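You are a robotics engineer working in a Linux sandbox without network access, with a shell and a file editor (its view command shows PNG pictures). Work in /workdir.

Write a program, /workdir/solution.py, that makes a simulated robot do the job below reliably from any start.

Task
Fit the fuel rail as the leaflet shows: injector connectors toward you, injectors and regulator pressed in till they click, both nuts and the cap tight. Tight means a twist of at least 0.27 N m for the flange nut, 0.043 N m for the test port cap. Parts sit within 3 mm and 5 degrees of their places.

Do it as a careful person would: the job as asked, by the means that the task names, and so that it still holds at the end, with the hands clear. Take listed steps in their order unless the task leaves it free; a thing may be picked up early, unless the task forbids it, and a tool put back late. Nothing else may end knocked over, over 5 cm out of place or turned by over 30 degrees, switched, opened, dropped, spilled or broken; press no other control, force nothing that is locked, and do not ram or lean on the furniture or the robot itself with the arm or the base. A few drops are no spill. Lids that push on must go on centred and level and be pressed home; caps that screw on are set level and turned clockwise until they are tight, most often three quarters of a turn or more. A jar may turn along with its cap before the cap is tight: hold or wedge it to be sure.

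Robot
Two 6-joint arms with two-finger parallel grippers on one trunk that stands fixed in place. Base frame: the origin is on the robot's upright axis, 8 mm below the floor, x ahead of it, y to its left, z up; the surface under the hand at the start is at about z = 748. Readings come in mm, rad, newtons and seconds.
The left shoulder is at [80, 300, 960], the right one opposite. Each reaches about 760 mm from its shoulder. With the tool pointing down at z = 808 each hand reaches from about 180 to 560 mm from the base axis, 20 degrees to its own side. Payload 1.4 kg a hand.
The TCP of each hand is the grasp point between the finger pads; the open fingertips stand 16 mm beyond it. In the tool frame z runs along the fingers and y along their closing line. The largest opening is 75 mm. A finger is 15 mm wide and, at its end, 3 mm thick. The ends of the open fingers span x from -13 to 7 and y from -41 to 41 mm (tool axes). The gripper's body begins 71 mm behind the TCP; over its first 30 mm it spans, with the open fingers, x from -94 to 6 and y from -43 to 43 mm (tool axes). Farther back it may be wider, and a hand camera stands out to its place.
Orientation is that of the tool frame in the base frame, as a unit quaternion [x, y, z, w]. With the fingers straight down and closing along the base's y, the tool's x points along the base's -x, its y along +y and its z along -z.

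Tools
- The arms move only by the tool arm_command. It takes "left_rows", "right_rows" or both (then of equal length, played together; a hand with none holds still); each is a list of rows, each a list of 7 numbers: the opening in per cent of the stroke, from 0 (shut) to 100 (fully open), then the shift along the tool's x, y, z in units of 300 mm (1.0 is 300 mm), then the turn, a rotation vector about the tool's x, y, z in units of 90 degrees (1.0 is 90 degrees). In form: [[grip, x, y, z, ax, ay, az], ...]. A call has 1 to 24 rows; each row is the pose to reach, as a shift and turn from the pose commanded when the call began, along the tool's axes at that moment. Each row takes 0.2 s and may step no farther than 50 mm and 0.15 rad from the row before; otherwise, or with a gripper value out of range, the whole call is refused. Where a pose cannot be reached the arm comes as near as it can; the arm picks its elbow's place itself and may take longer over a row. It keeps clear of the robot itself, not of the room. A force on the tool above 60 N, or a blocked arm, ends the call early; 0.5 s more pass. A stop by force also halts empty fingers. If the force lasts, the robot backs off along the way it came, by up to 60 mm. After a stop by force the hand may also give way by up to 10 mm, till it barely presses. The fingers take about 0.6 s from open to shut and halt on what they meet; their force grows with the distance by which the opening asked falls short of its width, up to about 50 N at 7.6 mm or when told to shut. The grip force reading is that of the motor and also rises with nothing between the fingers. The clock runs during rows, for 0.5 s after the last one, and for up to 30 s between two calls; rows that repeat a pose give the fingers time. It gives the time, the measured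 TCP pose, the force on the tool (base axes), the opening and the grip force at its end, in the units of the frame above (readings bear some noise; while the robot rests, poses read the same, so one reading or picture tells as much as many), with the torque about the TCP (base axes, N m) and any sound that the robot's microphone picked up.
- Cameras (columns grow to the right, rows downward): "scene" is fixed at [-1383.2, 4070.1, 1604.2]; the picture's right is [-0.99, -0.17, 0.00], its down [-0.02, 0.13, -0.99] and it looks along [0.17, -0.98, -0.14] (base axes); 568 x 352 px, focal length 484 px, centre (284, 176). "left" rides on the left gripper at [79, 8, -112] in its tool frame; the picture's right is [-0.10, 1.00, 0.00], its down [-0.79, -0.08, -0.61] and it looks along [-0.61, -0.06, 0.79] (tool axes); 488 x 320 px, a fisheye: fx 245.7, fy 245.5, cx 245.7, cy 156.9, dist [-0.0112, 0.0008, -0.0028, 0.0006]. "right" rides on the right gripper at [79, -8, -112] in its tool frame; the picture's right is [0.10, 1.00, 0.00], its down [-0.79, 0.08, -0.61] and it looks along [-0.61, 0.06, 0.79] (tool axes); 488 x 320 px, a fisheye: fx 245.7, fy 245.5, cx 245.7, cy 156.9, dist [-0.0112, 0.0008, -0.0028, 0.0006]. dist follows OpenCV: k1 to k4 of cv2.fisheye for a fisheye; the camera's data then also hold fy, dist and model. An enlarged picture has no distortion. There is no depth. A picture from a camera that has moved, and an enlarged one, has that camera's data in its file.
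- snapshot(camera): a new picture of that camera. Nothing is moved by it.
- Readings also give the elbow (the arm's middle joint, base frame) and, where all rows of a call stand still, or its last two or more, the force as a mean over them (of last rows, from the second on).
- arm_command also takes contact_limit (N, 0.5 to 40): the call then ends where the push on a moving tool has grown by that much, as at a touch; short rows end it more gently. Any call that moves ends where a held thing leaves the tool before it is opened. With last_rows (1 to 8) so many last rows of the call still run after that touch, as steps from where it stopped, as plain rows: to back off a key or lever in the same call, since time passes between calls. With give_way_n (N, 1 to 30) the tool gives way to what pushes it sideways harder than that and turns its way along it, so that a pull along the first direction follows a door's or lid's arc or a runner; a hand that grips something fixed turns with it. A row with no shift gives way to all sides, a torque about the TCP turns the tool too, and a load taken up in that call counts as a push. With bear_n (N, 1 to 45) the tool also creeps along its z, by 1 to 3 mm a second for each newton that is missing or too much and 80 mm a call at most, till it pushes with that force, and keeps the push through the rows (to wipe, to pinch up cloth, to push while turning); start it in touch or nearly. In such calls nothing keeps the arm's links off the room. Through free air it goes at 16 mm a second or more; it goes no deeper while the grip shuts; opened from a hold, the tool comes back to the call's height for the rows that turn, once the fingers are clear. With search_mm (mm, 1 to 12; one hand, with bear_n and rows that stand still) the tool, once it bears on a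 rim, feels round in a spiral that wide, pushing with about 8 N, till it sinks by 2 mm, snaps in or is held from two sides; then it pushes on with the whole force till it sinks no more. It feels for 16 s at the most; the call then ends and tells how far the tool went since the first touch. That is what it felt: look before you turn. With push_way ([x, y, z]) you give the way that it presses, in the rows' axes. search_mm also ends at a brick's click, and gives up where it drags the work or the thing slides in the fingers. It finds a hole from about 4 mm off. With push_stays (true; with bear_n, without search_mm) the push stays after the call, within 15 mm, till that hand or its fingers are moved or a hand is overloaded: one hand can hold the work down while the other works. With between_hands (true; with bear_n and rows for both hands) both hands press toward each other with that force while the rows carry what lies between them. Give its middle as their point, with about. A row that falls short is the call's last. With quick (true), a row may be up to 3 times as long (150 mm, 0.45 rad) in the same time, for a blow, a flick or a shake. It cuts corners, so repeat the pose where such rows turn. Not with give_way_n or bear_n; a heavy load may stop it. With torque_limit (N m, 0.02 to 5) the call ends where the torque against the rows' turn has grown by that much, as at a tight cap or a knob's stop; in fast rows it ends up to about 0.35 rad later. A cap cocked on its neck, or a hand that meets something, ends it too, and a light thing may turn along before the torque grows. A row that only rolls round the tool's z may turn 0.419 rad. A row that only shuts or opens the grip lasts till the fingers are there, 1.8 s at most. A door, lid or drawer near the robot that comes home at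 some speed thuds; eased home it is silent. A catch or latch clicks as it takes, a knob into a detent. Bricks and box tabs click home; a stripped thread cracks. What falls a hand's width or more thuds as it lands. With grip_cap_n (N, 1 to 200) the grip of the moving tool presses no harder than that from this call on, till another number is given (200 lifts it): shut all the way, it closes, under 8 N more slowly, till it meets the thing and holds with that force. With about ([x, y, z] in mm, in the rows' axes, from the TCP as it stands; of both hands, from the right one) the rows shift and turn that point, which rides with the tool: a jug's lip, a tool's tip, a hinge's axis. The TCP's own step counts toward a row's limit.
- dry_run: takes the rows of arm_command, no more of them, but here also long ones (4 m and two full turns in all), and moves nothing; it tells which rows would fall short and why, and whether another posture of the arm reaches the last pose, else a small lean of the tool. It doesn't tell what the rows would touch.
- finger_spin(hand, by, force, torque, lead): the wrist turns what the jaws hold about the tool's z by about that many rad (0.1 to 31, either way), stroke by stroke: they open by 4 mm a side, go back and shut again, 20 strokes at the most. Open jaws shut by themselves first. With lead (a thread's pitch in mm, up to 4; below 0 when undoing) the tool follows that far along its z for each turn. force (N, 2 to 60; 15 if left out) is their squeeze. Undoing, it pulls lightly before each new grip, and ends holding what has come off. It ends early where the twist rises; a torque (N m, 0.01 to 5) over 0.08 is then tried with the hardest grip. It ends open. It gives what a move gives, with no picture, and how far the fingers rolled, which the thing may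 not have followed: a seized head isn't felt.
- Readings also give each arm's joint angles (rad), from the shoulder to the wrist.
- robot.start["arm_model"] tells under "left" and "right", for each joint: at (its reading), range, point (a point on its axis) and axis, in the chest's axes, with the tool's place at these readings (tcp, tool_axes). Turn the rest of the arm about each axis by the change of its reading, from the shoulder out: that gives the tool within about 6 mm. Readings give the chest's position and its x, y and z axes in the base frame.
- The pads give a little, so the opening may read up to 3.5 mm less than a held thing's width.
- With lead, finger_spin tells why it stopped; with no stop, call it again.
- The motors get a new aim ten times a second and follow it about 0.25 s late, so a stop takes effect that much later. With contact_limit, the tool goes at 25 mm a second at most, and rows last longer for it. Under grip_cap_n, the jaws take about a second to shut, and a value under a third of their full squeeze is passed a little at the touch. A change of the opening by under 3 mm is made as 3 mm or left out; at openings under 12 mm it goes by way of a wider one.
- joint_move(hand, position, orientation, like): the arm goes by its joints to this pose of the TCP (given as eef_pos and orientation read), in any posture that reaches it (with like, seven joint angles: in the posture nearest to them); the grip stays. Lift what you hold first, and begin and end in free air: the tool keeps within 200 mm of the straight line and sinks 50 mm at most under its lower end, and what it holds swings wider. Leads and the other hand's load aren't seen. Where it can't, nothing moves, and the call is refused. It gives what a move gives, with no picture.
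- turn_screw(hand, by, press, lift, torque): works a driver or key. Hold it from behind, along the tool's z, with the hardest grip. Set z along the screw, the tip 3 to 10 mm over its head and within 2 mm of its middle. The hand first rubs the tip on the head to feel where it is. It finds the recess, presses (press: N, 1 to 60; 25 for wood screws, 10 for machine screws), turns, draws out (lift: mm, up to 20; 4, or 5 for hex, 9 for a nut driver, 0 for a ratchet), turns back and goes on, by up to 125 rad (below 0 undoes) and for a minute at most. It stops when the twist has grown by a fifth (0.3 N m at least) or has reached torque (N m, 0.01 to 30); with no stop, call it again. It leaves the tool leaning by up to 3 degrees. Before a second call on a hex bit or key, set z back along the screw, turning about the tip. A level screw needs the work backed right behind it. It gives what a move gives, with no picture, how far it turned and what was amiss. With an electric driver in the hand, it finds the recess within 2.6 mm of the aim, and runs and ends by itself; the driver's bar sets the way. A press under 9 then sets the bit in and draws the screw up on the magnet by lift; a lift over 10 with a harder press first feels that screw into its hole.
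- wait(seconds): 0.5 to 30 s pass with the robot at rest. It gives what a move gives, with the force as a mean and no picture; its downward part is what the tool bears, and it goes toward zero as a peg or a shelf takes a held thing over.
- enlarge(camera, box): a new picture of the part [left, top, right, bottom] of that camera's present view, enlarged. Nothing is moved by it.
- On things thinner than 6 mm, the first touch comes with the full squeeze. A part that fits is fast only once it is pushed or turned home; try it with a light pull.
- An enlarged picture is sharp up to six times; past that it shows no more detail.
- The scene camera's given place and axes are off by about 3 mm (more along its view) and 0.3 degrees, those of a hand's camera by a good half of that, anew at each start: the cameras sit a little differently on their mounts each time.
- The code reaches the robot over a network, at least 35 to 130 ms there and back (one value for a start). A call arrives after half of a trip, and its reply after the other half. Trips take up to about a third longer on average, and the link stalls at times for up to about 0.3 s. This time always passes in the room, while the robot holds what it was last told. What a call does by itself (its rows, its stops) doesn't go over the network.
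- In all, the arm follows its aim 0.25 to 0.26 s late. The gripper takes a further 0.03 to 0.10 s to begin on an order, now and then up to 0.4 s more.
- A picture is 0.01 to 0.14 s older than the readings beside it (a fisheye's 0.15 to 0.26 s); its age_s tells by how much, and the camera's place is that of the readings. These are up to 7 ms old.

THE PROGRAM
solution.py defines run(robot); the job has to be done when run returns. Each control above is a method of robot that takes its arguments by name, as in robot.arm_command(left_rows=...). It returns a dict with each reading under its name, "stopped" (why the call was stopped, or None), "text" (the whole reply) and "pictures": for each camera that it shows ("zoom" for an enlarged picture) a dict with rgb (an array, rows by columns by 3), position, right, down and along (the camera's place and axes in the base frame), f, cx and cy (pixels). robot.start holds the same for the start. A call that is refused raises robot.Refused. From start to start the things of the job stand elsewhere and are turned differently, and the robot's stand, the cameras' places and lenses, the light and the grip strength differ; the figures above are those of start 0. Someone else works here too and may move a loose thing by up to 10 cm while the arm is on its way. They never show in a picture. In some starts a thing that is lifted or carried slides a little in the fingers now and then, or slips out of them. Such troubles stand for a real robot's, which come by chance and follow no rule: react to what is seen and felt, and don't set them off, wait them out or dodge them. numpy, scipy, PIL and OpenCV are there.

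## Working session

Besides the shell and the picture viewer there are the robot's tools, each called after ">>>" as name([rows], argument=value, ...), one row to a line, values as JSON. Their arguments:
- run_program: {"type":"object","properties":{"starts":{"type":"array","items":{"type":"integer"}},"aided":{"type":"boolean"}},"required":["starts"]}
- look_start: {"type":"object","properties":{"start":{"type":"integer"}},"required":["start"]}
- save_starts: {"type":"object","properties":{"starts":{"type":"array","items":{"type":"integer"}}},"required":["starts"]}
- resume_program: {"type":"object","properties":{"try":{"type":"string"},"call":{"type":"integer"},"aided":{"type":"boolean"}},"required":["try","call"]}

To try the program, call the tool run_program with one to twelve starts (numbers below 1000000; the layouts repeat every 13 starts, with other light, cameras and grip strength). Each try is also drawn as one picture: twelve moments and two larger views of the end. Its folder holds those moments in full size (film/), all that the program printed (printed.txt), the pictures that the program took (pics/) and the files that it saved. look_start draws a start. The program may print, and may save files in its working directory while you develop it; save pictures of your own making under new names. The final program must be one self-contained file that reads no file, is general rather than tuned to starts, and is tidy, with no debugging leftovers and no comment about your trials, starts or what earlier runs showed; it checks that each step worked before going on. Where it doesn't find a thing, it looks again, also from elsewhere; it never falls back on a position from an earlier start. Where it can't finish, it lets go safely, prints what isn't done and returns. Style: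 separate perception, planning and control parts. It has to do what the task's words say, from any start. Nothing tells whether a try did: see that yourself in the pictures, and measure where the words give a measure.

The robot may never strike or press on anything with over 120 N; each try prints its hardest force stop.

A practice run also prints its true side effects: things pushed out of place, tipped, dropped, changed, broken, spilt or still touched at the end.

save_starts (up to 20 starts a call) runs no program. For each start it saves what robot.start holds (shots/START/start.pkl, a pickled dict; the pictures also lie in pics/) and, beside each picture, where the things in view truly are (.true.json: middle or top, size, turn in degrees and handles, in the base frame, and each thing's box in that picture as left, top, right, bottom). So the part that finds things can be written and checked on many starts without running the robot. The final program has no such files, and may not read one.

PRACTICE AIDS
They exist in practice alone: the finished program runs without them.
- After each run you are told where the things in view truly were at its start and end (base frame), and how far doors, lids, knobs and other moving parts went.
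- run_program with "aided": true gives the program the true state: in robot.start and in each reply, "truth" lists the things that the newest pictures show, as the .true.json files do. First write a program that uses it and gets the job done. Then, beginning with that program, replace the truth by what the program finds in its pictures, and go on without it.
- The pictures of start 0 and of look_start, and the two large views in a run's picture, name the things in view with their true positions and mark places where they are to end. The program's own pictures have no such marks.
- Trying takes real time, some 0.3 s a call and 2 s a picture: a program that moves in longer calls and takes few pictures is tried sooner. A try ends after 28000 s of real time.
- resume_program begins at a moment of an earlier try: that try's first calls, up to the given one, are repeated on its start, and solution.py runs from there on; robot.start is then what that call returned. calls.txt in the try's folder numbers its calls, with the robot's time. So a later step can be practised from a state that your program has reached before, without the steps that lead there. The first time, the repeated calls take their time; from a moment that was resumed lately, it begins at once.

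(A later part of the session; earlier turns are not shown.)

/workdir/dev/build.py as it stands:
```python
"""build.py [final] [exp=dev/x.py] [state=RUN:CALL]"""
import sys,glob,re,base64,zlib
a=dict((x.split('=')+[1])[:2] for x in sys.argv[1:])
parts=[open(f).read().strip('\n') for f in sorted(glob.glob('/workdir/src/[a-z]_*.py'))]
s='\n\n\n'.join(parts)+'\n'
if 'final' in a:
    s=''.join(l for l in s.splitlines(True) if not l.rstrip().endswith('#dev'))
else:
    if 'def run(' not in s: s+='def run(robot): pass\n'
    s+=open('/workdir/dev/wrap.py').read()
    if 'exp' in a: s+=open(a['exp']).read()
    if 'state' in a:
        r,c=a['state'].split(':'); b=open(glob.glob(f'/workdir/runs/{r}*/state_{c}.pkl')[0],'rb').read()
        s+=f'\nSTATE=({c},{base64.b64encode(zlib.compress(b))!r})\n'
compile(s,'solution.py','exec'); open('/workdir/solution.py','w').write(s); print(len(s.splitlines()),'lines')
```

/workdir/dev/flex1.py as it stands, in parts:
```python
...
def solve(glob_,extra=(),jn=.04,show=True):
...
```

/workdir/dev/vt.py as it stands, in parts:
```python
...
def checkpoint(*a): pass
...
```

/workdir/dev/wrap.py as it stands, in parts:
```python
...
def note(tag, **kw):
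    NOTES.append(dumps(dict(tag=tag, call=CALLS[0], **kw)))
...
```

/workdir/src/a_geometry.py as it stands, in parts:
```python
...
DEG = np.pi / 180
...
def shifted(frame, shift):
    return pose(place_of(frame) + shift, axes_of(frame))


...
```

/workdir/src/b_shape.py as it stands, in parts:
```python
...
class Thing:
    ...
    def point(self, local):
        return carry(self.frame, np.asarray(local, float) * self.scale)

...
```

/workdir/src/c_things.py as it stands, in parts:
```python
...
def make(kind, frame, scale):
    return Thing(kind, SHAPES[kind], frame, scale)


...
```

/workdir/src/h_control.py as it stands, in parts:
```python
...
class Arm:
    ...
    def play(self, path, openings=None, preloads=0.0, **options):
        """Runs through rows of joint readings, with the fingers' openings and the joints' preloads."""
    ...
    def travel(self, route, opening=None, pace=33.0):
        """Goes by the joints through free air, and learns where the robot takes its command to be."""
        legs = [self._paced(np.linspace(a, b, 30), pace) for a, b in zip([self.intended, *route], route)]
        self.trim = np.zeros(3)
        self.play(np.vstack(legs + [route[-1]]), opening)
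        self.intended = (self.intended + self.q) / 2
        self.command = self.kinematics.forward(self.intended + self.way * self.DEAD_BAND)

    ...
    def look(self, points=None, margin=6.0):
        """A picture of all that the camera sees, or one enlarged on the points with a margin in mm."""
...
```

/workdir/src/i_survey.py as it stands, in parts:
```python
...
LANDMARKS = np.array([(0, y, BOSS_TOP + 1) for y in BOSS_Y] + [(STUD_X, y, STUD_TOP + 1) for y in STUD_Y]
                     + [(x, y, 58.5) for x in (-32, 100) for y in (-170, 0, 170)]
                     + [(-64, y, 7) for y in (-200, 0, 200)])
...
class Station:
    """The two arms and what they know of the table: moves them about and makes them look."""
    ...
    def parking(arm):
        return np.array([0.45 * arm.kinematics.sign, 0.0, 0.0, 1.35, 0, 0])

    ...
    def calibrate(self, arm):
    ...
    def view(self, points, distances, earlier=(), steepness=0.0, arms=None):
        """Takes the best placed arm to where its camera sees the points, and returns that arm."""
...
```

```bash
cd /workdir && cat > dev/x3.py <<'E'

def experiment(robot, job):
    S = Station(robot)
    for arm in S.arms.values(): arm.travel([S.parking(arm)])
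    arm = S.arms['left']; S.calibrate(arm); checkpoint(S, 'calibrated')
    M = S.world.manifold
    S.world.things = [make('unknown', shifted(M.frame, -50 * Z), 1.0)]
    S.view(M.point(LANDMARKS[[0, 1, 2, 4]]), (200, 240), steepness=1, arms=[arm])
    q0 = arm.intended.copy()
    for k in range(110):
        amp = np.array([.45, .45, .5, .8, .8, .9]) * DEG * (1 if k < 70 else .45)
        q = q0 + amp * np.sin(2 * np.pi * k / np.array([27, 19, 23, 17, 21, 25.]))
        arm.play([q, q])
        note('loop', q=arm.q, intended=q, way=arm.way, cmd=arm.kinematics.solve(arm.command)[0], picture=arm.look(M.point(LANDMARKS[[0, 1, 2, 4, 7, 10]]), 25))
    checkpoint(S, 'end')
E
python3 dev/build.py exp=dev/x3.py
```

```text
1952 lines
```

>>> run_program(starts=[26,30], aided=true)

```text
start 26: the program ran to its end; ended at 180 s after 255 calls; force stops 0; side effects: none; picture: runs/023_start26/film.png
truly, at the start (base frame, mm): injector seal middle [384.0, 270.0, 783.0], turned -88.0 degrees; injector seal middle [448.0, 273.0, 783.0], turned -88.0 degrees; injector seal middle [512.0, 275.0, 783.0], turned -88.0 degrees; injector seal middle [576.0, 277.0, 783.0], turned -88.0 degrees; fuel rail middle [411.0, -49.0, 773.0], turned -85.0 degrees; rail spacer middle [414.0, -302.0, 783.0], turned -87.0 degrees; rail spacer middle [478.0, -300.0, 783.0], turned -87.0 degrees; green injector middle [505.0, 386.0, 759.0], turned 46.0 degrees; green injector middle [665.0, 381.0, 759.0], turned 117.0 degrees; green injector middle [685.0, 210.0, 759.0], turned -58.0 degrees; flange nut middle [417.0, -371.0, 774.0], turned -87.0 degrees; flange nut middle [481.0, -368.0, 774.0], turned -87.0 degrees; pressure regulator middle [384.0, -466.0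, 768.0], turned 94.0 degrees; test port cap middle [550.0, -365.0, 778.0], turned -87.0 degrees; injector block middle [482.0, 236.0, 763.0], turned -88.0 degrees; rail parts block middle [511.0, -332.0, 763.0], turned -87.0 degrees
truly, at the end (base frame, mm): injector seal middle [384.0, 270.0, 783.0], turned -88.0 degrees; injector seal middle [448.0, 273.0, 783.0], turned -88.0 degrees; injector seal middle [512.0, 275.0, 783.0], turned -88.0 degrees; fuel rail middle [411.0, -49.0, 773.0], turned -85.0 degrees; rail spacer middle [414.0, -302.0, 783.0], turned -87.0 degrees; rail spacer middle [478.0, -300.0, 783.0], turned -87.0 degrees; green injector middle [505.0, 386.0, 759.0], turned 46.0 degrees; green injector middle [673.0, 48.0, 762.0], turned -9.0 degrees; green injector middle [685.0, 210.0, 759.0], turned -58.0 degrees; flange nut middle [417.0, -371.0, 774.0], turned -87.0 degrees; flange nut middle [481.0, -368.0, 774.0], turned -87.0 degrees; pressure regulator middle [384.0, -466.0, 768.0], turned 94.0 degrees; test port cap middle [550.0, -365.0, 778.0], turned -87.0 degrees; injector block middle [482.0, 236.0, 763.0], turned -88.0 degrees; nut driver middle [555.0, -497.0, 826.0], turned -66.0 degrees; rail parts block middle [511.0, -332.0, 763.0], turned -87.0 degrees

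start 30: the program ran to its end; ended at 211 s after 257 calls; force stops 0; side effects: none; picture: runs/023_start30/film.png
truly, at the start (base frame, mm): injector seal middle [388.0, 308.0, 780.0], turned -90.0 degrees; injector seal middle [452.0, 308.0, 780.0], turned -90.0 degrees; injector seal middle [516.0, 309.0, 780.0], turned -90.0 degrees; injector seal middle [581.0, 309.0, 780.0], turned -90.0 degrees; fuel rail middle [409.0, -25.0, 770.0], turned -91.0 degrees; rail spacer middle [393.0, -276.0, 780.0], turned -90.0 degrees; rail spacer middle [457.0, -275.0, 780.0], turned -90.0 degrees; green injector middle [317.0, 206.0, 756.0], turned 158.0 degrees; green injector middle [489.0, 402.0, 756.0], turned -39.0 degrees; flange nut middle [394.0, -344.0, 771.0], turned -90.0 degrees; flange nut middle [458.0, -343.0, 771.0], turned -90.0 degrees; pressure regulator middle [580.0, -206.0, 774.0], turned -41.0 degrees; test port cap middle [527.0, -343.0, 775.0], turned -90.0 degrees; rail parts block middle [489.0, -309.0, 760.0], turned -90.0 degrees; nut driver middle [462.0, -475.0, 823.0], turned -104.0 degrees; nut driver stand middle [462.0, -475.0, 764.0], turned -104.0 degrees
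truly, at the end (base frame, mm): injector seal middle [388.0, 308.0, 780.0], turned -90.0 degrees; injector seal middle [452.0, 308.0, 780.0], turned -90.0 degrees; injector seal middle [516.0, 309.0, 780.0], turned -90.0 degrees; injector seal middle [581.0, 309.0, 780.0], turned -90.0 degrees; fuel rail middle [409.0, -25.0, 770.0], turned -91.0 degrees; rail spacer middle [393.0, -276.0, 780.0], turned -90.0 degrees; rail spacer middle [457.0, -275.0, 780.0], turned -90.0 degrees; green injector middle [317.0, 206.0, 756.0], turned 158.0 degrees; green injector middle [669.0, 117.0, 759.0], turned 8.0 degrees; green injector middle [489.0, 402.0, 756.0], turned -39.0 degrees; green injector middle [659.0, -14.0, 762.0], turned 1.0 degrees; flange nut middle [394.0, -344.0, 771.0], turned -90.0 degrees; flange nut middle [458.0, -343.0, 771.0], turned -90.0 degrees; pressure regulator middle [580.0, -206.0, 774.0], turned -41.0 degrees; test port cap middle [527.0, -343.0, 775.0], turned -90.0 degrees; nut driver middle [462.0, -475.0, 823.0], turned -104.0 degrees
```

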